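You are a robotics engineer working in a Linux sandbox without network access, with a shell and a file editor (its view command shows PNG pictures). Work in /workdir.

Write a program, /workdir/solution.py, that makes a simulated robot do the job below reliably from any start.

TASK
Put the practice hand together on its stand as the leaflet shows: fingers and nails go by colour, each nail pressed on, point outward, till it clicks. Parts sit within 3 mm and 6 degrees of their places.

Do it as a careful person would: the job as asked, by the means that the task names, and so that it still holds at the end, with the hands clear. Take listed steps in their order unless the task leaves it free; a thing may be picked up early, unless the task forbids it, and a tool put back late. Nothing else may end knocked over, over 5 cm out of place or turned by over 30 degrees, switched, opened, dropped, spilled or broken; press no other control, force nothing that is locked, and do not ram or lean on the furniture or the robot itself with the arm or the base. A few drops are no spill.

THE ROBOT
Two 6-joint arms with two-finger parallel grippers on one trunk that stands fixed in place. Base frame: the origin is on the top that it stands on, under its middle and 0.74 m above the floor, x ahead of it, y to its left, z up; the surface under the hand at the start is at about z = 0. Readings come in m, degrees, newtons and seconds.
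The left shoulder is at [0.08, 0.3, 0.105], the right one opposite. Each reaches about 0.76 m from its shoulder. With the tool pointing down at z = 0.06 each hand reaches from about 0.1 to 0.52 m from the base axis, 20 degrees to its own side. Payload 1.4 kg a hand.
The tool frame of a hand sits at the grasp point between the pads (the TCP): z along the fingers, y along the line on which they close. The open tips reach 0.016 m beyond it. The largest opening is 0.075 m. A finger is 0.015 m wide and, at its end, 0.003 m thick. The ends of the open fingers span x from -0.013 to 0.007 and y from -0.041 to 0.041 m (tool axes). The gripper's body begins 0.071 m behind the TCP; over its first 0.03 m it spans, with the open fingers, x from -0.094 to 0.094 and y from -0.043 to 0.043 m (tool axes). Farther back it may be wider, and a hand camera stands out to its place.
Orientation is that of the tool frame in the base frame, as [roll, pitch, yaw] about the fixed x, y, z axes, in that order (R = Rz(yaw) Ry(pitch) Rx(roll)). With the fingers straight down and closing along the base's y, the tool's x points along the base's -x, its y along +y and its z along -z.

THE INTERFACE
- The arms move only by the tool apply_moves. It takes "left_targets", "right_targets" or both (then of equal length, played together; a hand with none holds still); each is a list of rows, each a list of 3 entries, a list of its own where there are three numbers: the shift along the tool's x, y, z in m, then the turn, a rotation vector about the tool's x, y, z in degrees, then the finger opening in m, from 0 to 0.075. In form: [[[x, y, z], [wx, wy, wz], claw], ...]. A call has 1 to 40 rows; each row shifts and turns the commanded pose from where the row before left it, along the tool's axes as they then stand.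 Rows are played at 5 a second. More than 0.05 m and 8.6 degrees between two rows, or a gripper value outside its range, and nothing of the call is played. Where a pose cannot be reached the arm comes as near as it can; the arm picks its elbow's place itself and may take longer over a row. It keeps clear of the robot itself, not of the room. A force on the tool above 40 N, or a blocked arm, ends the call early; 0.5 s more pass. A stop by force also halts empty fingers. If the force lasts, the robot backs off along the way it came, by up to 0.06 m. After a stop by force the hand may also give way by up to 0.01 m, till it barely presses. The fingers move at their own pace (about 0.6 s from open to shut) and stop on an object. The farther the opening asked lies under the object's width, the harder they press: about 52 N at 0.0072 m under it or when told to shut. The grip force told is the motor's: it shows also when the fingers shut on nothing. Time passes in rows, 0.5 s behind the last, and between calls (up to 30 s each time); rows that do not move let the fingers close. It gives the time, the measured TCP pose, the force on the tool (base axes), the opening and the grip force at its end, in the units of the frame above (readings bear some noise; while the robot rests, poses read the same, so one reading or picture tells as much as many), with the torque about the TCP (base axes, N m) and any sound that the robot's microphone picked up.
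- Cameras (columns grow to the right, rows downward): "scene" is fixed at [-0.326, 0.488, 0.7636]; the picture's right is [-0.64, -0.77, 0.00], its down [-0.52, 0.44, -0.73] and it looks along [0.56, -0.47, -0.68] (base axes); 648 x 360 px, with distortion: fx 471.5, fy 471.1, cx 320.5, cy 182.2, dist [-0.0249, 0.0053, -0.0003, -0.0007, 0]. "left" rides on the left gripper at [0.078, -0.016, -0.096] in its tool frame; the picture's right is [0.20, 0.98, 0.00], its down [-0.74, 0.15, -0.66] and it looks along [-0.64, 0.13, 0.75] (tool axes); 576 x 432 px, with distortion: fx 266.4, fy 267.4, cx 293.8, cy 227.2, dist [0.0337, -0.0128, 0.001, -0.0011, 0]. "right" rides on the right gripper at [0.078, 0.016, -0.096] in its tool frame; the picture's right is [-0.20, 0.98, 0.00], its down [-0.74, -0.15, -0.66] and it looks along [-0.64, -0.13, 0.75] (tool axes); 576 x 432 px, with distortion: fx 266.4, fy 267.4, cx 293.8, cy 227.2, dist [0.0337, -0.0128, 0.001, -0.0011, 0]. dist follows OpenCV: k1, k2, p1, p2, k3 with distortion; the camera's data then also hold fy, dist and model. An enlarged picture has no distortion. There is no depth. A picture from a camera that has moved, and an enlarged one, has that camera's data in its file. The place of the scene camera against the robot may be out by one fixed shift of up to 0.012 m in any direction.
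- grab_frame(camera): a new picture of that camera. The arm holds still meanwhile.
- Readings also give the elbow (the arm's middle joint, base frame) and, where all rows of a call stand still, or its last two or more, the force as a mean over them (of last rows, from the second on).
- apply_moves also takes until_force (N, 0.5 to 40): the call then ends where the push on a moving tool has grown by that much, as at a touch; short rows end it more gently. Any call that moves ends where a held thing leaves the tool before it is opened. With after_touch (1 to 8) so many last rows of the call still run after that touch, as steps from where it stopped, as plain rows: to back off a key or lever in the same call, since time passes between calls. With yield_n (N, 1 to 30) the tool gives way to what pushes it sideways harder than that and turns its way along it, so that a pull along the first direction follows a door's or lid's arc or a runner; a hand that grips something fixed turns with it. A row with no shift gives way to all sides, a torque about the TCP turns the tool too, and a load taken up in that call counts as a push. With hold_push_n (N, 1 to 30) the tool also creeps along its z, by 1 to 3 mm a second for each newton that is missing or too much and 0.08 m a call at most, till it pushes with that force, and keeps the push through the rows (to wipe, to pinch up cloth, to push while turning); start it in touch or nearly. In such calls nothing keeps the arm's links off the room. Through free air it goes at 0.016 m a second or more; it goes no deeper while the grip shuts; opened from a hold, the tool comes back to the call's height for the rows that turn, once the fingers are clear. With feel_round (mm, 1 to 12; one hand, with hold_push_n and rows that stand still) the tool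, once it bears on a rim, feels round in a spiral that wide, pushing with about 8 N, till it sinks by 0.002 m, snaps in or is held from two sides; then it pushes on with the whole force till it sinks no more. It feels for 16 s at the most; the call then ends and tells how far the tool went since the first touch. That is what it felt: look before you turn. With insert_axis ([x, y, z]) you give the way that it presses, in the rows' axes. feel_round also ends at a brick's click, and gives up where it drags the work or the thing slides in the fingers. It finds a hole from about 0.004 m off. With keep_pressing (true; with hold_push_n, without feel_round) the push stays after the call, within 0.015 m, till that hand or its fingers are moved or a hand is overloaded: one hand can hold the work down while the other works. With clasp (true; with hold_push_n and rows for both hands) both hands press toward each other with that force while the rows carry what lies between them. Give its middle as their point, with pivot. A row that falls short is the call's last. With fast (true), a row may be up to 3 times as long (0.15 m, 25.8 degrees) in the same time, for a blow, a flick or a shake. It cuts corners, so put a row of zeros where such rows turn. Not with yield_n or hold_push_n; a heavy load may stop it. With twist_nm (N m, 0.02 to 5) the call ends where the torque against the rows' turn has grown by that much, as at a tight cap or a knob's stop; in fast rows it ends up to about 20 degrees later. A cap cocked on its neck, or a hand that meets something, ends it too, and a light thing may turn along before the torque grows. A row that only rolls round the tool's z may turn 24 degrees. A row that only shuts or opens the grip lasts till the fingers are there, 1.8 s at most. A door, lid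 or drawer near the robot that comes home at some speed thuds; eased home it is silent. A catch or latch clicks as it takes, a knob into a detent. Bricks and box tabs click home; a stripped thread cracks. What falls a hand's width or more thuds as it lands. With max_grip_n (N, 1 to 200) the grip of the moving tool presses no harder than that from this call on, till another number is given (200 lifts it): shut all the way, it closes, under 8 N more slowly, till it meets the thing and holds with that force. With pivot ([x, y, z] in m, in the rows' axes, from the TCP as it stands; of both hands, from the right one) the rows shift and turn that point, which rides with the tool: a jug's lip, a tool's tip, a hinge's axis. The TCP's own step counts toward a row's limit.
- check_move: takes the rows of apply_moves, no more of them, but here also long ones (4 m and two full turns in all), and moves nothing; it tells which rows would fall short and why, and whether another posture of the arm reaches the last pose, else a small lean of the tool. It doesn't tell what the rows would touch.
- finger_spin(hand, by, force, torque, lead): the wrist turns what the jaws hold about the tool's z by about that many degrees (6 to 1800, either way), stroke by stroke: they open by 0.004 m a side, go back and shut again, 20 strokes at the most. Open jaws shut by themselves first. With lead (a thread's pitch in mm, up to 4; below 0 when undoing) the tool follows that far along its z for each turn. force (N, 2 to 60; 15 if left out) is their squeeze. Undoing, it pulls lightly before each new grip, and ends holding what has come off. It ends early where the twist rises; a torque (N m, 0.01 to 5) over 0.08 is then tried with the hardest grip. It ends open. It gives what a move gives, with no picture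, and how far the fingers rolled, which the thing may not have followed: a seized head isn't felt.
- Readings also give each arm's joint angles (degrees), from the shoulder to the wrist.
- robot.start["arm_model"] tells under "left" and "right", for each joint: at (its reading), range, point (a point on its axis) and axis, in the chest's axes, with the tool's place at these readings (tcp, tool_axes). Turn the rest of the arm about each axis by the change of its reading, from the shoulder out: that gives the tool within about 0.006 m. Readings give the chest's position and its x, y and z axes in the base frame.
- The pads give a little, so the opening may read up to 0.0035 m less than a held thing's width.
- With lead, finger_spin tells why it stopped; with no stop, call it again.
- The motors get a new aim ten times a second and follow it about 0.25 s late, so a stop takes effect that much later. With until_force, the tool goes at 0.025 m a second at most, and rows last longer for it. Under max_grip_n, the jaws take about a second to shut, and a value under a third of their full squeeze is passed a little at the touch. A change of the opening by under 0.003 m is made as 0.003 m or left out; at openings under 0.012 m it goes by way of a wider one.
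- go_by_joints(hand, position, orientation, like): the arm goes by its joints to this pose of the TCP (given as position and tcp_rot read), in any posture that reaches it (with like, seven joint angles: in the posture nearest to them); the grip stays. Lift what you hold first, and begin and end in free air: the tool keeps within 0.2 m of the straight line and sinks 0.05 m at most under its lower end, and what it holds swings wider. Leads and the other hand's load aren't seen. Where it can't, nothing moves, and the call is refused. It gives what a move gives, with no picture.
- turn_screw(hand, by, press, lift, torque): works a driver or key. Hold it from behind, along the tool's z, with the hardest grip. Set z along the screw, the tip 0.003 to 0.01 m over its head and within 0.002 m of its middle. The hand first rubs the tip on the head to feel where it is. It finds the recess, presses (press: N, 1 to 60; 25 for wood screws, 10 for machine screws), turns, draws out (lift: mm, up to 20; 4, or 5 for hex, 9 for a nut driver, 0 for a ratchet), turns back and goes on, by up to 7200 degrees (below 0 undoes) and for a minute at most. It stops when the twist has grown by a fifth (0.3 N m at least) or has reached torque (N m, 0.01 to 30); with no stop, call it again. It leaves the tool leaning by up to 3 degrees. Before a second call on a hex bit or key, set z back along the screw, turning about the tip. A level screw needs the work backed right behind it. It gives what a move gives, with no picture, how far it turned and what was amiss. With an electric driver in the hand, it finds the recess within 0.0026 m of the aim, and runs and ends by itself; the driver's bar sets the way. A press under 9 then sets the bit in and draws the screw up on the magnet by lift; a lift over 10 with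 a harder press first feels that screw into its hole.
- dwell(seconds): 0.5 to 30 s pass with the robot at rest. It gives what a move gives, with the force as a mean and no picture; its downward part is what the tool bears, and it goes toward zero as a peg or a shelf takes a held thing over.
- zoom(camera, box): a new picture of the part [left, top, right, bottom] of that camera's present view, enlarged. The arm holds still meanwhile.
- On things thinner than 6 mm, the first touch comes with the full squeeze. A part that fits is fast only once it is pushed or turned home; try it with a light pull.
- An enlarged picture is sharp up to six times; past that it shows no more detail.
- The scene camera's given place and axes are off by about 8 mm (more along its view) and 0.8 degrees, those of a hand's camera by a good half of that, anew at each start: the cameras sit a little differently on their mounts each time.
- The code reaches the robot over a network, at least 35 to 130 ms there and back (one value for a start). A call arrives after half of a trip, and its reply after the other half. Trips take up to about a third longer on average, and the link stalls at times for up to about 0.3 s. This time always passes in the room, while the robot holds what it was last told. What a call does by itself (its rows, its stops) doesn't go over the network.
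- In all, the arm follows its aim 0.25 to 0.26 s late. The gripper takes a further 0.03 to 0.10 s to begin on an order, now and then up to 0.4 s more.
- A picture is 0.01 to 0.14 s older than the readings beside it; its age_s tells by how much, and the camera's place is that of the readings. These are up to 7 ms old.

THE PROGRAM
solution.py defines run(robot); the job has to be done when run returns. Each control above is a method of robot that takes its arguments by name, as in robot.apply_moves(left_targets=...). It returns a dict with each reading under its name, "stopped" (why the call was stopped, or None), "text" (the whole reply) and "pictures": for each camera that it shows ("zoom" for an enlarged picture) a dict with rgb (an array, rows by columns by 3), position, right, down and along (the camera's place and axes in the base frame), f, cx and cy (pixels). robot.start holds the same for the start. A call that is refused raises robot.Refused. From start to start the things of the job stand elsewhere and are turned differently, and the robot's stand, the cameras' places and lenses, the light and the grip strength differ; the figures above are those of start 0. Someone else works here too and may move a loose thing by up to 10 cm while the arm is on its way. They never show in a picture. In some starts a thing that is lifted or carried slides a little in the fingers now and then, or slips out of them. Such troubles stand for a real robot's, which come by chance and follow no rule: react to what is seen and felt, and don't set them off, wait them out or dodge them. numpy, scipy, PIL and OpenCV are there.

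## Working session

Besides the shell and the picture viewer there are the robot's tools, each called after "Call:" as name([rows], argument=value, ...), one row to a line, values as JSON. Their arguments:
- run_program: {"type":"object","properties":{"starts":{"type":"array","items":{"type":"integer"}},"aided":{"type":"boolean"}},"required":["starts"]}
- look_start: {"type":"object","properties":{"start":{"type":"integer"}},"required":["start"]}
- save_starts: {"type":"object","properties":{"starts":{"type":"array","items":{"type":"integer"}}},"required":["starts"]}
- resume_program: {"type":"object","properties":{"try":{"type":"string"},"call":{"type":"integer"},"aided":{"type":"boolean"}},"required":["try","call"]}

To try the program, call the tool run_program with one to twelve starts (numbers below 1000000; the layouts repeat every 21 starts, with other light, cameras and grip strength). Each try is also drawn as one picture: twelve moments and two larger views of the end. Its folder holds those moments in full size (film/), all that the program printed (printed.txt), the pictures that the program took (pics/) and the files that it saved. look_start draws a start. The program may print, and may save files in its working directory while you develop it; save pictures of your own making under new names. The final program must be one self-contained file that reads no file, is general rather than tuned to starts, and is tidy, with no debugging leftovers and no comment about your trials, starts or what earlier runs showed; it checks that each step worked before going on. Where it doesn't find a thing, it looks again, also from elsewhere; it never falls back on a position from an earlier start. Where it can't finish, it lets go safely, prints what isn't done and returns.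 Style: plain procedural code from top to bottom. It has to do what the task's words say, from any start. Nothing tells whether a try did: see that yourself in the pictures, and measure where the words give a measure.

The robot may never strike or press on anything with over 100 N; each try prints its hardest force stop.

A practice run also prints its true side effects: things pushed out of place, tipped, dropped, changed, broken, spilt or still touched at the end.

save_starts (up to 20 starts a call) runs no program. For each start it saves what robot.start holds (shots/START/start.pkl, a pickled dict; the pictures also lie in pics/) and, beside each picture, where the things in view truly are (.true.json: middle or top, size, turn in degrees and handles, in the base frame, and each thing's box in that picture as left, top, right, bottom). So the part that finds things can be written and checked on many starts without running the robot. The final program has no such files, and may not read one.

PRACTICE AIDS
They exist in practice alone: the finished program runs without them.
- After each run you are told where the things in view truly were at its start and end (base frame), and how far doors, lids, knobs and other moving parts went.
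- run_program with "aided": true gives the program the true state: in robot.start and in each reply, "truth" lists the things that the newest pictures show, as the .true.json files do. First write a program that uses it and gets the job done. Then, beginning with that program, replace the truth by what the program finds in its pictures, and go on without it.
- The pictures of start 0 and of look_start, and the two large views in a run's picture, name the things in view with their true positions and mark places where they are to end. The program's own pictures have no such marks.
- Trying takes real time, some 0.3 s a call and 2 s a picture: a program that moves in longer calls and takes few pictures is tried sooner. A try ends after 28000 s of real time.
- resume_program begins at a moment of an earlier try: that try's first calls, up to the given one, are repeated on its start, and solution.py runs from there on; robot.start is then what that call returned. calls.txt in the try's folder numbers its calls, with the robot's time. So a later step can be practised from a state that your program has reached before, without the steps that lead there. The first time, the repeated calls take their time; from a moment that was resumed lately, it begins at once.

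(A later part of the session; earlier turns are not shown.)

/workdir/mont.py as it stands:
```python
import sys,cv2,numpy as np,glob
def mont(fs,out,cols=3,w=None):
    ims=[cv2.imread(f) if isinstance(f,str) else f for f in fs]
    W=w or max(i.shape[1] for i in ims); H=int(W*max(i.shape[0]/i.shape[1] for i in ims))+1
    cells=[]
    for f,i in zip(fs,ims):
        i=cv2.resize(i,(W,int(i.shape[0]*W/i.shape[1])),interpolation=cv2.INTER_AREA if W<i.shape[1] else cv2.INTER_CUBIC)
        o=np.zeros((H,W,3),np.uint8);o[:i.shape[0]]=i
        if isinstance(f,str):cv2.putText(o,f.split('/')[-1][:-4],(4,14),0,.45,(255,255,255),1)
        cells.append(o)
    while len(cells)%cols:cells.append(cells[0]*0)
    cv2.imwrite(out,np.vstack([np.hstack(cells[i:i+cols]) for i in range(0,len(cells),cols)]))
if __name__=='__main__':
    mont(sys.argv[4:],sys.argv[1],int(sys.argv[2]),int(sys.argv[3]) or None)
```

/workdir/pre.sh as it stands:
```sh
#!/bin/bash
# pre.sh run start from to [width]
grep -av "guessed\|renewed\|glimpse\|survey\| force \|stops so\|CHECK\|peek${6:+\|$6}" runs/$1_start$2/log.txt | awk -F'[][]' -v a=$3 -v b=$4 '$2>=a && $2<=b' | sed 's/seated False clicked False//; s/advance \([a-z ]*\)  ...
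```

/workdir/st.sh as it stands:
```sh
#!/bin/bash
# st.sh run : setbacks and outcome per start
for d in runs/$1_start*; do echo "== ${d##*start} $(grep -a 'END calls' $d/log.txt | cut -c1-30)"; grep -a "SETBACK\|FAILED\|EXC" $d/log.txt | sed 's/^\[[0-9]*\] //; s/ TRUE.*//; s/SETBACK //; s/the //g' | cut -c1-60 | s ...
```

Call:
run_program(starts=[528,526,532,1062,1063,1064,1065,1066,1067,1068,1070], aided=true)

```text
start 528: the program ran to its end; ended at 1356 s after 1203 calls; force stops 0; side effects: none; picture: runs/063_start528/film.png
truly, at the start (base frame, m): hand stand middle [0.34, -0.091, 0.015], turned 91.0 degrees; practice palm middle [0.126, 0.129, 0.011], turned -6.0 degrees; red ball thumb middle [0.333, -0.534, 0.008], turned 134.0 degrees; yellow ball finger middle [0.261, -0.27, 0.008], turned 26.0 degrees; green ball finger middle [0.157, -0.534, 0.008], turned -19.0 degrees; blue ball finger middle [0.169, -0.258, 0.008], turned 102.0 degrees; purple ball finger middle [0.244, -0.429, 0.008], turned 14.0 degrees; red almond nail middle [0.472, -0.32, 0.006], turned 30.0 degrees; yellow almond nail middle [0.461, -0.372, 0.006], turned -22.0 degrees; green almond nail middle [0.487, -0.264, 0.006], turned 7.0 degrees; blue almond nail middle [0.248, -0.348, 0.006], turned -155.0 degrees; purple almond nail middle [0.295, -0.445, 0.006], turned 51.0 degrees; tip holder middle [0.347, -0.355, 0.01], turned 90.0 degrees; leaflet middle [0.609, 0.003, 0.133], turned -89.0 degrees
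truly, at the end (base frame, m): hand stand middle [0.34, -0.091, 0.015], turned 91.0 degrees; practice palm middle [0.383, -0.089, 0.023], turned 91.0 degrees; red ball thumb middle [0.363, -0.15, 0.02], turned 152.0 degrees; yellow ball finger middle [0.292, -0.128, 0.02], turned 112.0 degrees; green ball finger middle [0.279, -0.097, 0.02], turned 96.0 degrees; blue ball finger middle [0.286, -0.064, 0.02], turned 79.0 degrees; purple ball finger middle [0.308, -0.036, 0.02], turned 58.0 degrees; red almond nail middle [0.352, -0.171, 0.023], turned 153.0 degrees; yellow almond nail middle [0.26, -0.141, 0.022], turned 112.0 degrees; green almond nail middle [0.241, -0.101, 0.022], turned 94.0 degrees; blue almond nail middle [0.251, -0.057, 0.022], turned 80.0 degrees; purple almond nail middle [0.285, -0.021, 0.023], turned 59.0 degrees; tip holder middle [0.347, -0.355, 0.01], turned 90.0 degrees

start 526: the program ran to its end; ended at 1372 s after 1047 calls; force stops 0; side effects: none; picture: runs/063_start526/film.png
truly, at the start (base frame, m): hand stand middle [0.508, -0.066, 0.015], turned 9.0 degrees; practice palm middle [0.712, 0.081, 0.011], turned -6.0 degrees; red ball thumb middle [0.04, 0.122, 0.008], turned -101.0 degrees; yellow ball finger middle [0.3, 0.124, 0.008], turned 8.0 degrees; green ball finger middle [0.092, -0.014, 0.008], turned -22.0 degrees; blue ball finger middle [0.352, 0.148, 0.008], turned 15.0 degrees; purple ball finger middle [0.226, 0.085, 0.008], turned 3.0 degrees; red almond nail middle [0.336, 0.011, 0.006], turned -155.0 degrees; yellow almond nail middle [0.176, 0.032, 0.006], turned 51.0 degrees; green almond nail middle [0.377, 0.07, 0.006], turned 52.0 degrees; blue almond nail middle [0.277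, -0.236, 0.006], turned 4.0 degrees; leaflet middle [0.58, -0.344, 0.133], turned 175.0 degrees; tip holder middle [0.245, -0.047, 0.01], turned 0.0 degrees
truly, at the end (base frame, m): hand stand middle [0.508, -0.066, 0.015], turned 9.0 degrees; practice palm middle [0.515, -0.108, 0.023], turned 9.0 degrees; red ball thumb middle [0.453, -0.097, 0.02], turned 69.0 degrees; yellow ball finger middle [0.464, -0.024, 0.02], turned 31.0 degrees; green ball finger middle [0.493, -0.006, 0.02], turned 15.0 degrees; blue ball finger middle [0.529, -0.008, 0.02], turned -5.0 degrees; purple ball finger middle [0.559, -0.026, 0.02], turned -24.0 degrees; red almond nail middle [0.43, -0.088, 0.023], turned 69.0 degrees; yellow almond nail middle [0.446, 0.006, 0.022], turned 29.0 degrees; green almond nail middle [0.483, 0.031, 0.022], turned 13.0 degrees; blue almond nail middle [0.532, 0.027, 0.023], turned -5.0 degrees; purple almond nail middle [0.569, -0.001, 0.023], turned -23.0 degrees; leaflet middle [0.58, -0.344, 0.133], turned 175.0 degrees

start 532: the program ran to its end; ended at 1758 s after 1390 calls; force stops 0; side effects: none; picture: runs/063_start532/film.png
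truly, at the start (base frame, m): hand stand middle [0.48, -0.054, 0.015], turned -1.0 degrees; practice palm middle [0.72, -0.03, 0.011], turned -162.0 degrees; red ball thumb middle [0.04, 0.078, 0.008], turned 95.0 degrees; yellow ball finger middle [0.289, 0.07, 0.008], turned 0.0 degrees; green ball finger middle [0.142, 0.179, 0.008], turned -53.0 degrees; blue ball finger middle [0.369, 0.141, 0.008], turned 115.0 degrees; purple ball finger middle [0.21, 0.059, 0.008], turned 169.0 degrees; red almond nail middle [0.293, 0.142, 0.006], turned -117.0 degrees; yellow almond nail middle [0.156, 0.01, 0.006], turned 57.0 degrees; green almond nail middle [0.339, 0.041, 0.006], turned -22.0 degrees; blue almond nail middle [0.238, -0.005, 0.006], turned 26.0 degrees; purple almond nail middle [0.174, -0.036, 0.005], turned -72.0 degrees; leaflet middle [0.59, -0.332, 0.133], turned 172.0 degrees; tip holder middle [0.217, -0.074, 0.01], turned -7.0 degrees
truly, at the end (base frame, m): hand stand middle [0.48, -0.054, 0.015], turned -1.0 degrees; practice palm middle [0.48, -0.097, 0.023], turned -1.0 degrees; red ball thumb middle [0.42, -0.075, 0.02], turned 60.0 degrees; yellow ball finger middle [0.445, -0.005, 0.02], turned 21.0 degrees; green ball finger middle [0.478, 0.007, 0.02], turned 3.0 degrees; blue ball finger middle [0.511, -0.001, 0.02], turned -15.0 degrees; purple ball finger middle [0.537, -0.024, 0.02], turned -35.0 degrees; red almond nail middle [0.399, -0.063, 0.023], turned 57.0 degrees; yellow almond nail middle [0.433, 0.027, 0.023], turned 20.0 degrees; green almond nail middle [0.476, 0.045, 0.022], turned 1.0 degrees; blue almond nail middle [0.52, 0.033, 0.023], turned -14.0 degrees; purple almond nail middle [0.553, -0.002, 0.022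], turned -35.0 degrees; leaflet middle [0.59, -0.332, 0.133], turned 172.0 degrees

start 1062: the program ran to its end; ended at 1366 s after 1186 calls; force stops 0; side effects: none; picture: runs/063_start1062/film.png
truly, at the start (base frame, m): hand stand middle [0.252, -0.058, 0.015], turned -101.0 degrees; practice palm middle [0.297, 0.169, 0.011], turned -118.0 degrees; red ball thumb middle [0.142, -0.277, 0.008], turned -2.0 degrees; yellow ball finger middle [0.232, -0.304, 0.008], turned 82.0 degrees; green ball finger middle [0.321, -0.567, 0.008], turned 66.0 degrees; blue ball finger middle [0.049, -0.148, 0.008], turned -4.0 degrees; purple ball finger middle [0.264, -0.36, 0.008], turned 98.0 degrees; red almond nail middle [0.304, -0.312, 0.006], turned 31.0 degrees; yellow almond nail middle [0.226, -0.429, 0.006], turned 79.0 degrees; green almond nail middle [0.371, -0.229, 0.006], turned 144.0 degrees; blue almond nail middle [0.399, -0.364, 0.005], turned 153.0 degrees; purple almond nail middle [0.375, -0.424, 0.02], turned 101.0 degrees; tip holder middle [0.369, -0.378, 0.01], turned 101.0 degrees; leaflet middle [0.609, -0.062, 0.133], turned -85.0 degrees
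truly, at the end (base frame, m): hand stand middle [0.252, -0.058, 0.015], turned -101.0 degrees; practice palm middle [0.21, -0.05, 0.023], turned -101.0 degrees; red ball thumb middle [0.24, 0.006, 0.02], turned -38.0 degrees; yellow ball finger middle [0.307, -0.03, 0.02], turned -78.0 degrees; green ball finger middle [0.313, -0.065, 0.02], turned -97.0 degrees; blue ball finger middle [0.299, -0.095, 0.02], turned -113.0 degrees; purple ball finger middle [0.272, -0.118, 0.02], turned -133.0 degrees; red almond nail middle [0.255, 0.025, 0.022], turned -38.0 degrees; yellow almond nail middle [0.34, -0.023, 0.022], turned -78.0 degrees; green almond nail middle [0.352, -0.07, 0.022], turned -97.0 degrees; blue almond nail middle [0.332, -0.109, 0.023], turned -113.0 degrees; purple almond nail middle [0.292, -0.137, 0.023], turned -132.0 degrees; tip holder middle [0.368, -0.379, 0.01], turned 101.0 degrees

start 1063: the program ran to its end; ended at 987 s after 827 calls; force stops 0; side effects: none; picture: runs/063_start1063/film.png
truly, at the start (base frame, m): hand stand middle [0.364, -0.204, 0.015], turned 133.0 degrees; practice palm middle [0.218, 0.024, 0.011], turned 67.0 degrees; red ball thumb middle [0.679, -0.539, 0.008], turned 129.0 degrees; yellow ball finger middle [0.395, -0.441, 0.008], turned 111.0 degrees; green ball finger middle [0.569, -0.578, 0.008], turned -88.0 degrees; blue ball finger middle [0.271, -0.399, 0.008], turned 113.0 degrees; purple ball finger middle [0.464, -0.508, 0.008], turned -136.0 degrees; red almond nail middle [0.469, -0.395, 0.006], turned -51.0 degrees; yellow almond nail middle [0.616, -0.529, 0.006], turned -162.0 degrees; green almond nail middle [0.541, -0.232, 0.006], turned -8.0 degrees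; blue almond nail middle [0.494, -0.454, 0.006], turned 35.0 degrees; purple almond nail middle [0.547, -0.431, 0.006], turned 168.0 degrees; leaflet middle [0.484, 0.039, 0.133], turned -46.0 degrees; cotton bud pot middle [0.065, 0.631, 0.048], turned -45.0 degrees
truly, at the end (base frame, m): hand stand middle [0.364, -0.204, 0.015], turned 133.0 degrees; practice palm middle [0.395, -0.173, 0.023], turned 133.0 degrees; red ball thumb middle [0.421, -0.231, 0.02], turned -165.0 degrees; yellow ball finger middle [0.353, -0.263, 0.02], turned 154.0 degrees; green ball finger middle [0.322, -0.248, 0.02], turned 137.0 degrees; blue ball finger middle [0.305, -0.219, 0.02], turned 120.0 degrees; purple ball finger middle [0.303, -0.183, 0.02], turned 100.0 degrees; red almond nail middle [0.428, -0.255, 0.023], turned -165.0 degrees; yellow almond nail middle [0.338, -0.294, 0.023], turned 155.0 degrees; green almond nail middle [0.296, -0.276, 0.023], turned 137.0 degrees; blue almond nail middle [0.275, -0.237, 0.022], turned 121.0 degrees; purple almond nail middle [0.276, -0.188, 0.023], turned 100.0 degrees

start 1064: the program ran to its end; ended at 1621 s after 1269 calls; force stops 0; side effects: none; picture: runs/063_start1064/film.png
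truly, at the start (base frame, m): hand stand middle [0.493, -0.023, 0.015], turned 0.0 degrees; practice palm middle [0.749, 0.09, 0.011], turned -125.0 degrees; red ball thumb middle [0.299, 0.193, 0.008], turned -104.0 degrees; yellow ball finger middle [0.285, 0.077, 0.008], turned -11.0 degrees; green ball finger middle [0.098, 0.055, 0.008], turned -92.0 degrees; blue ball finger middle [0.465, 0.18, 0.008], turned 4.0 degrees; purple ball finger middle [0.353, 0.062, 0.008], turned 174.0 degrees; red almond nail middle [0.344, -0.116, 0.006], turned 39.0 degrees; yellow almond nail middle [0.228, -0.128, 0.006], turned 136.0 degrees; green almond nail middle [0.373, -0.039, 0.006], turned 23.0 degrees; blue almond nail middle [0.234, 0.049, 0.006], turned -94.0 degrees; purple almond nail middle [0.168, -0.139, 0.006], turned -123.0 degrees; leaflet middle [0.536, -0.321, 0.133], turned -170.0 degrees; tip holder middle [0.245, -0.047, 0.01], turned 0.0 degrees
truly, at the end (base frame, m): hand stand middle [0.493, -0.024, 0.015], turned 0.0 degrees; practice palm middle [0.493, -0.066, 0.023], turned 1.0 degrees; red ball thumb middle [0.433, -0.047, 0.02], turned 61.0 degrees; yellow ball finger middle [0.454, 0.024, 0.02], turned 23.0 degrees; green ball finger middle [0.487, 0.037, 0.02], turned 4.0 degrees; blue ball finger middle [0.519, 0.031, 0.02], turned -12.0 degrees; purple ball finger middle [0.547, 0.009, 0.02], turned -31.0 degrees; red almond nail middle [0.411, -0.035, 0.022], turned 62.0 degrees; yellow almond nail middle [0.441, 0.055, 0.023], turned 21.0 degrees; green almond nail middle [0.484, 0.076, 0.023], turned 5.0 degrees; blue almond nail middle [0.526, 0.066, 0.023], turned -13.0 degrees; purple almond nail middle [0.561, 0.033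, 0.023], turned -30.0 degrees; leaflet middle [0.536, -0.321, 0.133], turned -170.0 degrees

start 1065: the program ran to its end; ended at 2109 s after 1603 calls; force stops 0; side effects: none; picture: runs/063_start1065/film.png
truly, at the start (base frame, m): hand stand middle [0.488, -0.037, 0.015], turned 5.0 degrees; practice palm middle [0.753, 0.042, 0.011], turned 115.0 degrees; red ball thumb middle [0.231, -0.161, 0.008], turned -89.0 degrees; yellow ball finger middle [0.317, 0.17, 0.008], turned 21.0 degrees; green ball finger middle [0.202, 0.166, 0.008], turned 75.0 degrees; blue ball finger middle [0.375, 0.158, 0.008], turned -13.0 degrees; purple ball finger middle [0.197, 0.032, 0.008], turned 32.0 degrees; red almond nail middle [0.321, -0.154, 0.006], turned 138.0 degrees; yellow almond nail middle [0.257, 0.083, 0.006], turned -43.0 degrees; green almond nail middle [0.33, -0.009, 0.006], turned -147.0 degrees; blue almond nail middle [0.247, -0.113, 0.006], turned -116.0 degrees; purple almond nail middle [0.148, -0.178, 0.006], turned -81.0 degrees; leaflet middle [0.512, -0.32, 0.133], turned -176.0 degrees; tip holder middle [0.245, -0.047, 0.01], turned 0.0 degrees
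truly, at the end (base frame, m): hand stand middle [0.487, -0.038, 0.015], turned 5.0 degrees; practice palm middle [0.492, -0.08, 0.023], turned 5.0 degrees; red ball thumb middle [0.43, -0.064, 0.02], turned 65.0 degrees; yellow ball finger middle [0.447, 0.008, 0.02], turned 27.0 degrees; green ball finger middle [0.479, 0.024, 0.02], turned 7.0 degrees; blue ball finger middle [0.512, 0.018, 0.02], turned -9.0 degrees; purple ball finger middle [0.54, -0.001, 0.02], turned -26.0 degrees; red almond nail middle [0.408, -0.054, 0.022], turned 66.0 degrees; yellow almond nail middle [0.431, 0.038, 0.023], turned 27.0 degrees; green almond nail middle [0.474, 0.062, 0.023], turned 7.0 degrees; blue almond nail middle [0.518, 0.053, 0.023], turned -10.0 degrees; purple almond nail middle [0.552, 0.024, 0.023], turned -26.0 degrees; leaflet middle [0.512, -0.32, 0.133], turned -176.0 degrees

start 1066: the program ran to its end; ended at 6136 s after 4325 calls; force stops 0; side effects: none; picture: runs/063_start1066/film.png
truly, at the start (base frame, m): hand stand middle [0.492, -0.023, 0.015], turned 1.0 degrees; practice palm middle [0.749, -0.074, 0.011], turned -65.0 degrees; red ball thumb middle [0.113, 0.144, 0.008], turned -121.0 degrees; yellow ball finger middle [0.371, 0.189, 0.008], turned 17.0 degrees; green ball finger middle [0.114, 0.04, 0.008], turned 5.0 degrees; blue ball finger middle [0.338, 0.082, 0.008], turned -1.0 degrees; purple ball finger middle [0.208, 0.083, 0.008], turned 113.0 degrees; red almond nail middle [0.322, -0.136, 0.006], turned -23.0 degrees; yellow almond nail middle [0.2, -0.092, 0.006], turned 28.0 degrees; green almond nail middle [0.424, 0.148, 0.006], turned 11.0 degrees; blue almond nail middle [0.248,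 -0.123, 0.006], turned -18.0 degrees; purple almond nail middle [0.223, 0.152, 0.006], turned -30.0 degrees; leaflet middle [0.517, -0.346, 0.133], turned -174.0 degrees; tip holder middle [0.245, -0.047, 0.01], turned 0.0 degrees
truly, at the end (base frame, m): hand stand middle [0.492, -0.023, 0.015], turned 1.0 degrees; practice palm middle [0.494, -0.066, 0.023], turned 2.0 degrees; red ball thumb middle [0.433, -0.047, 0.02], turned 63.0 degrees; yellow ball finger middle [0.453, 0.024, 0.02], turned 25.0 degrees; green ball finger middle [0.486, 0.038, 0.02], turned 5.0 degrees; blue ball finger middle [0.519, 0.031, 0.02], turned -12.0 degrees; purple ball finger middle [0.32, 0.062, 0.008], turned 147.0 degrees; red almond nail middle [0.411, -0.036, 0.022], turned 64.0 degrees; yellow almond nail middle [0.438, 0.055, 0.022], turned 25.0 degrees; green almond nail middle [0.483, 0.077, 0.023], turned 5.0 degrees; blue almond nail middle [0.527, 0.066, 0.022], turned -13.0 degrees; purple almond nail middle [0.322, 0.089, 0.008], turned 10.0 degrees; leaflet middle [0.517, -0.346, 0.133], turned -174.0 degrees

start 1067: the program ran to its end; ended at 1349 s after 1160 calls; force stops 0; side effects: none; picture: runs/063_start1067/film.png
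truly, at the start (base frame, m): hand stand middle [0.398, -0.196, 0.015], turned 134.0 degrees; practice palm middle [0.243, -0.004, 0.011], turned -39.0 degrees; red ball thumb middle [0.53, -0.506, 0.008], turned 168.0 degrees; yellow ball finger middle [0.313, -0.398, 0.008], turned 168.0 degrees; green ball finger middle [0.484, -0.632, 0.008], turned 143.0 degrees; blue ball finger middle [0.357, -0.492, 0.008], turned 47.0 degrees; purple ball finger middle [0.438, -0.459, 0.008], turned 156.0 degrees; red almond nail middle [0.532, -0.329, 0.02], turned 135.0 degrees; yellow almond nail middle [0.718, -0.337, 0.006], turned 110.0 degrees; green almond nail middle [0.484, -0.392, 0.006], turned 169.0 degrees; blue almond nail middle [0.599, -0.219, 0.006], turned -139.0 degrees; purple almond nail middle [0.564, -0.445, 0.006], turned -130.0 degrees; leaflet middle [0.556, 0.057, 0.133], turned -44.0 degrees; cotton bud pot middle [0.065, 0.631, 0.048], turned -45.0 degrees
truly, at the end (base frame, m): hand stand middle [0.399, -0.195, 0.015], turned 134.0 degrees; practice palm middle [0.429, -0.165, 0.023], turned 134.0 degrees; red ball thumb middle [0.456, -0.223, 0.02], turned -167.0 degrees; yellow ball finger middle [0.389, -0.255, 0.02], turned 155.0 degrees; green ball finger middle [0.357, -0.241, 0.02], turned 138.0 degrees; blue ball finger middle [0.34, -0.212, 0.02], turned 121.0 degrees; purple ball finger middle [0.337, -0.176, 0.02], turned 100.0 degrees; red almond nail middle [0.461, -0.246, 0.023], turned -167.0 degrees; yellow almond nail middle [0.374, -0.286, 0.023], turned 154.0 degrees; green almond nail middle [0.331, -0.27, 0.023], turned 138.0 degrees; blue almond nail middle [0.31, -0.23, 0.022], turned 122.0 degrees; purple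 almond nail middle [0.31, -0.181, 0.022], turned 100.0 degrees

start 1068: the program ran to its end; ended at 1459 s after 1164 calls; force stops 0; side effects: none; picture: runs/063_start1068/film.png
truly, at the start (base frame, m): hand stand middle [0.318, -0.087, 0.015], turned 89.0 degrees; practice palm middle [0.252, 0.239, 0.011], turned -69.0 degrees; red ball thumb middle [0.071, -0.464, 0.008], turned -111.0 degrees; yellow ball finger middle [0.256, -0.292, 0.008], turned 108.0 degrees; blue ball finger middle [0.151, -0.243, 0.008], turned 83.0 degrees; purple ball finger middle [0.241, -0.365, 0.008], turned -144.0 degrees; red almond nail middle [0.343, -0.309, 0.02], turned 90.0 degrees; yellow almond nail middle [0.278, -0.516, 0.006], turned 35.0 degrees; green almond nail middle [0.423, -0.256, 0.006], turned 153.0 degrees; blue almond nail middle [0.467, -0.333, 0.006], turned -179.0 degrees; purple almond nail middle [0.434, -0.434, 0.006], turned -117.0 degrees; tip holder middle [0.347, -0.355, 0.01], turned 90.0 degrees; leaflet middle [0.589, -0.052, 0.133], turned -85.0 degrees
truly, at the end (base frame, m): hand stand middle [0.318, -0.086, 0.015], turned 89.0 degrees; practice palm middle [0.361, -0.087, 0.023], turned 89.0 degrees; red ball thumb middle [0.34, -0.146, 0.02], turned 151.0 degrees; blue ball finger middle [0.264, -0.058, 0.02], turned 76.0 degrees; purple ball finger middle [0.287, -0.031, 0.02], turned 57.0 degrees; red almond nail middle [0.328, -0.168, 0.023], turned 150.0 degrees; blue almond nail middle [0.229, -0.049, 0.023], turned 76.0 degrees; purple almond nail middle [0.264, -0.017, 0.023], turned 58.0 degrees; tip holder middle [0.346, -0.355, 0.01], turned 91.0 degrees

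start 1070: the program ran to its end; ended at 1403 s after 1180 calls; force stops 0; side effects: none; picture: runs/063_start1070/film.png
truly, at the start (base frame, m): hand stand middle [0.323, -0.007, 0.015], turned 90.0 degrees; practice palm middle [0.327, 0.226, 0.011], turned 9.0 degrees; red ball thumb middle [0.429, -0.23, 0.008], turned 6.0 degrees; yellow ball finger middle [0.132, -0.167, 0.008], turned 166.0 degrees; green ball finger middle [0.207, -0.424, 0.008], turned -59.0 degrees; blue ball finger middle [0.126, -0.044, 0.008], turned 177.0 degrees; purple ball finger middle [0.224, -0.272, 0.008], turned 109.0 degrees; red almond nail middle [0.281, -0.179, 0.006], turned 110.0 degrees; yellow almond nail middle [0.209, -0.341, 0.006], turned 135.0 degrees; green almond nail middle [0.348, -0.144, 0.006], turned -30.0 degrees; blue almond nail middle [0.24, -0.191, 0.006], turned -75.0 degrees; purple almond nail middle [0.287, -0.246, 0.006], turned 22.0 degrees; tip holder middle [0.35, -0.272, 0.01], turned 90.0 degrees; leaflet middle [0.6, -0.039, 0.133], turned -91.0 degrees; art brush middle [0.705, -0.535, 0.125], turned 5.0 degrees; tall glass middle [0.69, -0.549, 0.075], turned -90.0 degrees
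truly, at the end (base frame, m): hand stand middle [0.324, -0.007, 0.015], turned 90.0 degrees; practice palm middle [0.367, -0.007, 0.023], turned 90.0 degrees; green ball finger middle [0.263, -0.011, 0.02], turned 93.0 degrees; blue ball finger middle [0.27, 0.021, 0.02], turned 77.0 degrees; purple ball finger middle [0.292, 0.048, 0.02], turned 57.0 degrees; blue almond nail middle [0.235, 0.029, 0.023], turned 76.0 degrees; purple almond nail middle [0.269, 0.063, 0.022], turned 57.0 degrees
```

```bash
cd /workdir; ./st.sh 063; grep -a "DONE\|FAILED" runs/063_start1066/log.txt | cut -c1-90 | head -24
```

```text
== 1062 [1366] END calls 1186 cpu 125.
1 right arm stopped short; 
purple t3 red t0 yellow t1 blue t1 green t1 
== 1063 [987] END calls 827 cpu 109.31
3 something is in way of right hand; 
purple t2 red t1 yellow t2 blue t1 green t1 
== 1064 [1621] END calls 1269 cpu 200.
2 something is in way of left hand; 1 something is in way of right hand; 1 jaws stand on palm; 
purple t1 red t3 yellow t3 blue t2 green t8 
== 1065 [2109] END calls 1603 cpu 412.
8 jaws stand on palm; 1 red finger is not where it was; 
purple t2 red t1 yellow t2 blue t2 green t1 
== 1066 [6136] END calls 4325 cpu 865.
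30 purple finger is not where it was; 3 something is in way of left hand; 3 FAILED purple finger; 2 something is in way of right hand; 1 right arm stopped short; 1 left arm cannot reach; 1 jaws missed blue nail; 1 FAILED purple nail; 
purple t19 red t3 yellow t0 blue t2 green t1 
== 1067 [1349] END calls 1160 cpu 119.
1 jaws missed red finger; 
purple t0 red t1 yellow t3 blue t1 green t2 
== 1068 [1459] END calls 1164 cpu 156.
1 yellow finger is not where it was; 1 something is in way of right hand; 
purple t5 red t1 yellow t2 blue t0 green t1 
== 1070 [1403] END calls 1180 cpu 114.

purple t1 red t5 yellow t1 blue t1 green t2 
== 526 [1372] END calls 1047 cpu 158.
2 something is in way of left hand; 1 something is in way of right hand; 
purple t2 red t2 yellow t3 blue t1 green t1 
== 528 [1356] END calls 1203 cpu 129.
2 something is in way of right hand; 
purple t1 red t2 yellow t1 blue t0 green t3 
== 532 [1758] END calls 1390 cpu 196.
1 something is in way of right hand; 1 something is in way of left hand; 1 left arm was held up; 
purple t3 red t1 yellow t1 blue t2 green t1 
[267] DONE palm TRUE off [-0.  -0.3  0.  -1. ] tilt 0
[363] DONE red finger TRUE off [ 0.6 -0.3 -0.5 -0.2] tilt 0
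[415] DONE yellow finger TRUE off [-0.2 -0.  -0.5  0.8] tilt 0
[466] DONE green finger TRUE off [ 0.5  0.  -0.5 -0.5] tilt 0
[518] DONE blue finger TRUE off [-0.2  0.7 -0.5  0.8] tilt 0
[726] DONE purple finger TRUE off [-0.1 -0.3 -0.5  0. ] tilt 0
[812] DONE red nail TRUE off [-0.1 -0.7  0.8  1. ] tilt 3
[913] DONE yellow nail TRUE off [-0.5 -0.1  0.8  1. ] tilt 0
[970] DONE green nail TRUE off [-0.6  0.   1.8  1. ] tilt 1
[1376] DONE blue nail TRUE off [ 0.5  0.2  0.8 -1. ] tilt 2
[2587] FAILED purple nail TRUE off [-0.1  0.9  2.9 -0. ] tilt 17
[2606] DONE palm TRUE off [-0.1 -0.   0.   1. ] tilt 0
[2606] DONE red finger TRUE off [ 0.8  0.8 -0.5 -1.2] tilt 0
[2606] DONE yellow finger TRUE off [ 0.7  0.4 -0.5  0.8] tilt 0
[2606] DONE green finger TRUE off [-0.3  0.2 -0.5 -1.5] tilt 0
[2606] DONE blue finger TRUE off [-0.5 -0.6 -0.5 -1.2] tilt 0
[3699] FAILED purple finger TRUE off [-248.1  -39.   -12.5 -100. ] tilt 0
[3705] DONE red nail TRUE off [-0.2  0.2  0.8  1. ] tilt 3
[3705] DONE yellow nail TRUE off [-0.5 -0.1  0.8  0. ] tilt 0
[3705] DONE green nail TRUE off [ 0.4 -0.1  1.8  0. ] tilt 0
[3705] DONE blue nail TRUE off [ 0.5  0.2  0.8 -1. ] tilt 0
[3714] DONE palm TRUE off [-0.1 -0.   0.   1. ] tilt 0
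[3714] DONE red finger TRUE off [ 0.8  0.8 -0.5 -1.2] tilt 0
[3714] DONE yellow finger TRUE off [ 0.7  0.4 -0.5  0.8] tilt 0
```

```bash
cd /workdir; ./pre.sh 063 1066 1376 1800 130 'fit\| home\|TEXT' | head -70
```

```text
[1376] review blue nail [0.1 -0.2 0.6 -0.6 -1. -1.3] TRUE off [0.5 0.2 0.8 -1.] tilt 2
[1376] DONE blue nail TRUE off [0.5 0.2 0.8 -1.] tilt 2
[1385] examine purple nail True 2.79 lead 0.44 [224. 152.4 3.7 -30.8 -24.2 -1.7] T [223. 152. 6.] yaw -30 tilt 24
[1385] adv T [223. 152. 6.] yaw -30 tilt 24
[1385] pick right [-2.3 -7.2 16.2 90. -8. 144.] cost 2.2
[1412] shut 14.1 T [224. 153. 6.] yaw -31 tilt 24
[1413] deliver [-1.9 -7.8 14.3 89.6 -8.3 144.] seat 1.7 rest 4.3 [221. 105. -24. 0.]
[1438] before [1.1 2.1 7.3 -0.1 0.4 0.1] TRUE off [0.9 1.4 7.8 2.] tilt 1
[1442] step 7 False [0.7 2.3 6.4 -0.1 0.4 0.1] TRUE off [0. 0.9 6.8 1.] tilt 1
[1446] step 10 False [0.9 2.2 6.2 0.1 0.3 0.1] TRUE off [-0.5 1.7 6.8 1.] tilt 0
[1451] step 12.5 False [0.4 3.9 8.4 0.6 0.1 0.1] TRUE off [-0.2 3.1 8.8 1.] tilt 0
[1455] step 15 False [-0.3 1.5 3.3 0.2 0.3 -0.1] TRUE off [-0.4 0.4 3.8 0.] tilt 0
[1460] step 18 False [-0.3 1.6 3. 0.8 0.1 -0.2] TRUE off [-0.4 0.4 3.8 0.] tilt 0
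[1466] step 22 False [-0.2 2. 8.6 1.3 -0. -0.4] TRUE off [-0.4 0.4 4.8 -0.] tilt 1
[1466] pressed 0 0.5 False [-0.6 0.4 9.8 -5. -0.2 -1.2] TRUE off [-0.4 0.4 4.8 -0.] tilt 1
[1474] examine purple finger False 0.89 lead 0.89 [533.8 -13.2 12.1 -30.2 0.9 1.8] T [547. 10. 20.] yaw -31 tilt 0
[1474] slot True 0.31 4 9
[1477] examine purple finger False 0.24 lead 0.03 [533.2 -14.6 12.2 -32.1 -0.8 -1.] T [547. 10. 20.] yaw -31 tilt 0
[1477] slot True 0.31 6 16
[1486] examine purple finger False 0.36 lead 0.14 [534.3 -13.8 12.9 -31.1 -2.7 0.] T [547. 10. 20.] yaw -31 tilt 0
[1486] slot True 0.39 10 16
[1494] examine purple finger False 0.07 lead 0.05 [532.8 -13.6 11. -25.3 -8.5 -0.] T [547. 10. 20.] yaw -31 tilt 0
[1494] slot True 0.39 16 16
[1500] examine palm True 0.71 lead 0.71 [502.8 -60.6 12.2 1.4 0. -0.5] T [494. -66. 23.] yaw 1 tilt 0
[1508] examine purple finger False 0.00 lead 0.00 [541.4 -0.5 0. 172.3 0. 0.] T [547. 10. 20.] yaw -31 tilt 0
[1508] slot True 1.13 2 9
[1517] examine purple finger False 0.32 lead 0.20 [535.8 -13.2 13.9 -30.6 -5.2 -4.9] T [547. 10. 20.] yaw -31 tilt 0
[1517] slot True 0.61 10 16
[1528] examine purple finger False 0.16 lead 0.04 [570.1 33.2 14.7 130.7 2.7 1.2] T [547. 10. 20.] yaw -31 tilt 0
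[1528] slot True 0.61 14 16
[1534] examine purple finger False 0.28 lead 0.04 [534.3 -14.4 13. -30.7 -4.9 -0.8] T [547. 10. 20.] yaw -31 tilt 0
[1534] slot True 0.48 15 16
[1558] examine purple finger False 0.35 lead 0.03 [567.7 40.3 15.3 147.5 -3. 10.8] T [547. 10. 20.] yaw -31 tilt 0
[1558] slot True 1.00 6 8
[1568] examine purple finger False 0.13 lead 0.05 [566.5 37.7 13.5 144.3 0.8 1.7] T [547. 10. 20.] yaw -31 tilt 0
[1568] slot True 0.73 10 15
[1573] examine purple finger False 0.13 lead 0.06 [535.9 -13.6 12.1 -29.2 -2.4 -4.6] T [547. 10. 20.] yaw -31 tilt 0
[1573] slot True 0.58 11 16
[1583] examine purple finger False 0.33 lead 0.25 [561.1 35. 14.2 150. -4.9 3.9] T [547. 10. 20.] yaw -31 tilt 0
[1583] slot True 0.58 16 16
[1595] examine purple finger False 0.13 lead 0.06 [563.2 40.6 26.7 150. -9.2 -137.] T [547. 10. 20.] yaw -31 tilt 0
[1595] slot True 1.43 6 8
[1600] examine purple finger True 0.48 lead 0.09 [566. 37.8 11.8 147.1 4.9 0.9] T [547. 10. 20.] yaw -31 tilt 0
[1600] slot True 0.97 14 15
[1621] examine purple nail False 1.76 lead 0.01 [562.6 -1.9 -6.8 18.4 0.1 12.2] T [562. 34. 24.] yaw -31 tilt 3
[1626] examine purple nail False 0.88 lead 0.08 [563.1 1.3 -2.4 -24.1 -5.5 -4.1] T [562. 34. 24.] yaw -31 tilt 3
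[1633] examine purple nail False 0.47 lead 0.00 [560.8 18.8 15.3 161.9 -10.1 19.] T [562. 34. 24.] yaw -31 tilt 3
[1659] examine purple nail True 1.59 lead 0.30 [562.9 34.9 23.4 -31.8 -2.4 1.] T [562. 34. 24.] yaw -31 tilt 3
[1659] adv T [562. 34. 24.] yaw -31 tilt 3
[1659] adv T [547. 10. 20.] yaw -31 tilt 0
[1659] pick left [4.5 31.2 20.6 90. 16. 171.] cost 3.7
[1665] SETBACK the purple finger is not where it was
[1675] examine purple finger False 0.00 lead 0.00 [537.5 -15.1 12. -20.3 0. 0.] T [547. 10. 20.] yaw -31 tilt 0
[1675] slot True 1.38 2 8
[1683] examine purple finger False 0.49 lead 0.49 [536.2 -9.8 18. 177.8 -0.4 5.1] T [547. 10. 20.] yaw -31 tilt 0
[1683] slot True 1.09 3 15
[1693] examine purple finger False 0.14 lead 0.14 [538. -9.5 11.7 176.6 -0.5 0.] T [547. 10. 20.] yaw -31 tilt 0
[1693] slot True 1.04 4 16
[1710] examine purple finger False 0.50 lead 0.50 [533.8 -17.1 9.9 -25.5 8.2 -1.7] T [547. 10. 20.] yaw -31 tilt 0
[1710] slot True 1.85 2 8
[1718] examine purple finger False 0.49 lead 0.49 [533.1 -17.5 11.1 -26. 8.6 -3.9] T [547. 10. 20.] yaw -31 tilt 0
[1718] slot True 1.09 3 15
[1723] examine purple finger True 0.36 lead 0.33 [536.3 -14.7 13.4 -20.1 2.1 -1.] T [547. 10. 20.] yaw -31 tilt 0
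[1723] slot True 0.73 5 16
[1723] adv T [562. 34. 24.] yaw -31 tilt 3
[1723] pick right [-0. -8.4 14.8 90. 0. 135.] cost 5.0
[1748] shut 13.70 T [562. 33. 24.] yaw -32 tilt 3
[1749] deliver [0. -8.4 15.2 89.3 -1. 129.] seat inf rest 4.7 [327. 77. -24. -0.]
[1776] examine purple nail True 2.62 lead 0.49 [325.5 76.2 11.6 -28.3 -4.2 -4.] T [324. 76. 12.] yaw -28 tilt 5
[1776] adv T [324. 76. 12.] yaw -28 tilt 5
```

```bash
cd /workdir; grep -an "green nail" runs/063_start1064/log.txt | grep -a "advance\|DONE" | cut -c1-40 | tr '\n' ' '; python3 q35.py 063 | awk '{for(i=1;i<=NF;i++) if($i=="tilt" && $(i+1)>=4) print}'
```

```text
443:[917] advance green nail [-118.7  -9 456:[978] advance green nail [-176.8  -3 475:[1064] advance green nail [-148.5  - 488:[1113] advance green nail [-256.6 -1 502:[1158] advance green nail [-168.3    538:[1219] DONE green nail TRUE off [-0. 744:[1608] DONE green nail TRUE off [-0. 784:[1615] DONE green nail TRUE off [-0. -90  -9 0631065 1584 red lean   0 t0 24/24 dpitch  -2.3 droll  -2.2 dy  0.6 dz -0.5 est  0.0  0.4 true tilt 6 along -2.2 z  0.3 f255
-90  -9 0631067 1054 blu lean   0 t0 24/25 dpitch  -2.5 droll  -4.5 dy  1.3 dz -0.5 est  0.4 -0.4 true tilt 5 along -0.3 z  0.5 f177
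-90  -9 063t532  960 gre lean   8 t0 24/25 dpitch   0.0 droll   3.8 dy  0.6 dz -0.9 est  0.9 -0.3 true tilt 5 along  0.2 z -0.4 f158
```

```bash
cd /workdir; awk -F'[][]' '$2>=1436 && $2<=1475' runs/063_start1066/log.txt | grep -av "stops so" | sed 's/  */ /g' | cut -c1-150; echo ======; ./pre.sh 063 1064 1157 1220 130 ' home\|TEXT'
```

```text
[1438] before [ 1.1 2.1 7.3 -0.1 0.4 0.1] TRUE off [0.9 1.4 7.8 2. ] tilt 1
[1439] force 3.5 [-1.3 -0.6 -1.5]
[1440] force 7 [-1.6 -1.1 -2.4]
[1442] step 7 False [ 0.7 2.3 6.4 -0.1 0.4 0.1] TRUE off [0. 0.9 6.8 1. ] tilt 1
[1443] force 5.0 [-0.8 -0.9 -1.5]
[1444] force 10 [-1.4 -1.4 -2.4]
[1446] step 10 False [0.9 2.2 6.2 0.1 0.3 0.1] TRUE off [-0.5 1.7 6.8 1. ] tilt 0
[1447] force 6.25 [-0.9 -0.7 -1.4]
[1448] force 12.5 [-2.2 -1.4 -3.6]
[1451] step 12.5 False [0.4 3.9 8.4 0.6 0.1 0.1] TRUE off [-0.2 3.1 8.8 1. ] tilt 0
[1452] force 7.5 [-3.7 -2.9 -4. ]
[1453] force 15 [-5.5 -4.7 -8.9]
[1455] step 15 False [-0.3 1.5 3.3 0.2 0.3 -0.1] TRUE off [-0.4 0.4 3.8 0. ] tilt 0
[1455] fit 248 right purple nail m0.94 n32 s0.3 [ 0.2 0.3 -0.2 0.2 -0.1 -0. ]
[1457] force 9.0 [-0.6 -0.8 -1.9]
[1458] force 18 [-3.1 -3. -5.9]
[1460] step 18 False [-0.3 1.6 3. 0.8 0.1 -0.2] TRUE off [-0.4 0.4 3.8 0. ] tilt 0
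[1460] fit 249 right purple nail m0.82 n27 s0.2 [ 0.1 0.2 -0.1 0. 0. 0. ]
[1462] force 11.0 [-1.2 -1. -2.6]
[1463] force 22 [-5.1 -4.2 -8.7]
[1466] step 22 False [-0.2 2. 8.6 1.3 -0. -0.4] TRUE off [-0.4 0.4 4.8 -0. ] tilt 1
[1466] fit 250 right purple nail m0.63 n36 s2.6 [-0.3 -0.2 1. -5.6 3.1 -0.9]
[1466] pressed 0 0.5 False [-0.6 0.4 9.8 -5. -0.2 -1.2] TRUE off [-0.4 0.4 4.8 -0. ] tilt 1
[1469] fit 251 right purple finger m0.50 n26 s2.0 [ 0.1 1.5 0.6 0.2 -1. 0. ]
[1469] fit 252 right purple nail m0.10 n7 s4.2 [-3.4 0.3 -6.6 3.1 -0.3 -1. ]
[1474] examine purple finger False 0.89 lead 0.89 [533.8 -13.2 12.1 -30.2 0.9 1.8] T [547. 10. 20.] yaw -31 tilt 0
[1474] guessed 253 m1.00 n14
[1474] slot True 0.31 4 9
======
[1158] examine green nail True 3.47 lead 0.57 [305.8 112.7 5.2 74.8 -23.5 -0.7] T [305. 112. 6.] yaw 75 tilt 24
[1158] adv T [305. 112. 6.] yaw 75 tilt 24
[1158] pick left [-2.3 -2.1 16.4 -90. 8. 171.] cost 1.1
[1165] fit 201 green nail m0.94 n68 s0.8
[1166] fit 202 green nail m0.92 n66 s1.0
[1172] shut 14.4 T [305. 112. 6.] yaw 75 tilt 24
[1173] fit 203 green nail m0.82 n42 s1.2
[1173] deliver [-3.1 -1.1 16.9 -89.4 10.1 166.6] seat 0.5 rest 2.8 [305. 93. -24. -0.]
[1177] fit 204 green finger m0.97 n70 s0.8
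[1180] fit 205 green nail m0.84 n43 s2.1
[1180] fit 206 green finger m0.97 n64 s0.9
[1187] fit 207 green finger m0.93 n26 s0.5
[1197] before [0.7 0.1 6. -0.9 0.8 -0.1] TRUE off [0.4 -0.1 6.8 0.] tilt 1
[1200] step 7 False [0.8 -0. 4.9 -0.8 0.8 -0.1] TRUE off [0.4 -0.1 5.8 0.] tilt 1
[1204] step 10 False [0.7 -0.2 4.9 -0.9 0.9 -0.2] TRUE off [-0.3 -0.1 5.8 1.] tilt 1
[1208] step 12.5 False [0.7 -0.6 3.5 -1. 1. -0.2] TRUE off [-0.3 -0.1 4.8 1.] tilt 1
[1208] fit 208 green nail m0.85 n44 s0.7
[1212] step 15 False [0.8 0.3 1.4 -0. 0.6 -0.1] TRUE off [-0.3 -0.1 1.8 1.] tilt 1
[1212] fit 209 green nail m0.88 n46 s0.4
[1216] step 18 True [0.8 0.7 1.4 0.5 0.5 -0.1] TRUE off [-0.3 -0.1 1.8 1.] tilt 1
[1216] pressed 0 0.5 True [0.8 0.7 1.4 0.5 0.5 -0.1] TRUE off [-0.3 -0.1 1.8 1.] tilt 1
[1219] fit 210 green finger m0.97 n34 s1.3
[1219] fit 211 green nail m0.92 n66 s2.5
[1219] review green nail [-0.5 1.3 2.3 0.1 -3.2 0.8] TRUE off [-0.6 0. 1.8 1.] tilt 8
[1219] DONE green nail TRUE off [-0.6 0. 1.8 1.] tilt 8
```

```bash
cd /workdir; awk -F'[][]' '$2>=1212 && $2<=1225' runs/063_start1064/log.txt | grep -av "stops so" | sed 's/  */ /g' | cut -c1-150; grep -a "DONE green" runs/063_start1064/log.txt; for d in runs/063*; do echo -n "${d##*start}: "; grep -a "DONE.*nail" $d/log.txt | tail -5 | awk '{printf "%s ", $NF}'; echo -n " | F "; grep -a "DONE.*finger" $d/log.txt | tail -5 | awk '{printf "%s ", $NF}'; echo; done; python3 mont.py v/a.png 3 420 runs/063_start1064/f209.jpg runs/063_start1064/f210.jpg runs/063_start1064/f211.jpg
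```

```text
[1212] step 15 False [ 0.8 0.3 1.4 -0. 0.6 -0.1] TRUE off [-0.3 -0.1 1.8 1. ] tilt 1
[1212] fit 209 left green nail m0.88 n46 s0.4 [-0.1 0.3 0.2 0.5 -0.1 0.1]
[1213] force 9.0 [-0.4 0.1 -0.9]
[1214] TEXT heard: snap
[1214] force 18 [-1.1 0.6 -2.2]
[1216] step 18 True [ 0.8 0.7 1.4 0.5 0.5 -0.1] TRUE off [-0.3 -0.1 1.8 1. ] tilt 1
[1216] pressed 0 0.5 True [ 0.8 0.7 1.4 0.5 0.5 -0.1] TRUE off [-0.3 -0.1 1.8 1. ] tilt 1
[1219] fit 210 left green finger m0.97 n34 s1.3 [ 0.2 -0.7 0.5 0.1 0.1 0.1]
[1219] fit 211 left green nail m0.92 n66 s2.5 [-2.5 0.2 0. 0. -3.2 0.8]
[1219] review green nail [-0.5 1.3 2.3 0.1 -3.2 0.8] TRUE off [-0.6 0. 1.8 1. ] tilt 8
[1219] DONE green nail TRUE off [-0.6 0. 1.8 1. ] tilt 8
[1219] CHECKPOINT 945
[512] DONE green finger TRUE off [-0.5  0.1 -0.5 -0.5] tilt 0
[1219] DONE green nail TRUE off [-0.6  0.   1.8  1. ] tilt 8
[1584] DONE green finger TRUE off [ 0.5  0.  -0.5 -0.5] tilt 0
[1608] DONE green nail TRUE off [-0.3 -0.1  1.8  1. ] tilt 1
[1615] DONE green finger TRUE off [-0.3 -0.9 -0.5 -1.5] tilt 0
[1615] DONE green nail TRUE off [-0.3 -0.1  1.8  1. ] tilt 1
1062: 0 0 0 1 2  | F 0 0 0 0 0 
1063: 0 0 1 0 2  | F 0 0 0 0 0 
1064: 3 2 1 0 1  | F 0 0 0 0 0 
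1065: 0 1 1 1 1  | F 0 0 0 0 0 
1066: 0 3 0 0 0  | F 0 0 0 0 0 
1067: 1 3 0 1 0  | F 0 0 0 0 0 
1068: 2 0 1 0 1  | F 0 0 0 0 0 
1070: 2 0 2 0 0  | F 0 0 0 0 0 
526: 1 1 1 0 1  | F 0 0 0 0 0 
528: 0 0 3 0 1  | F 0 0 0 0 0 
532: 1 0 0 2 2  | F 0 0 0 0 0 
```

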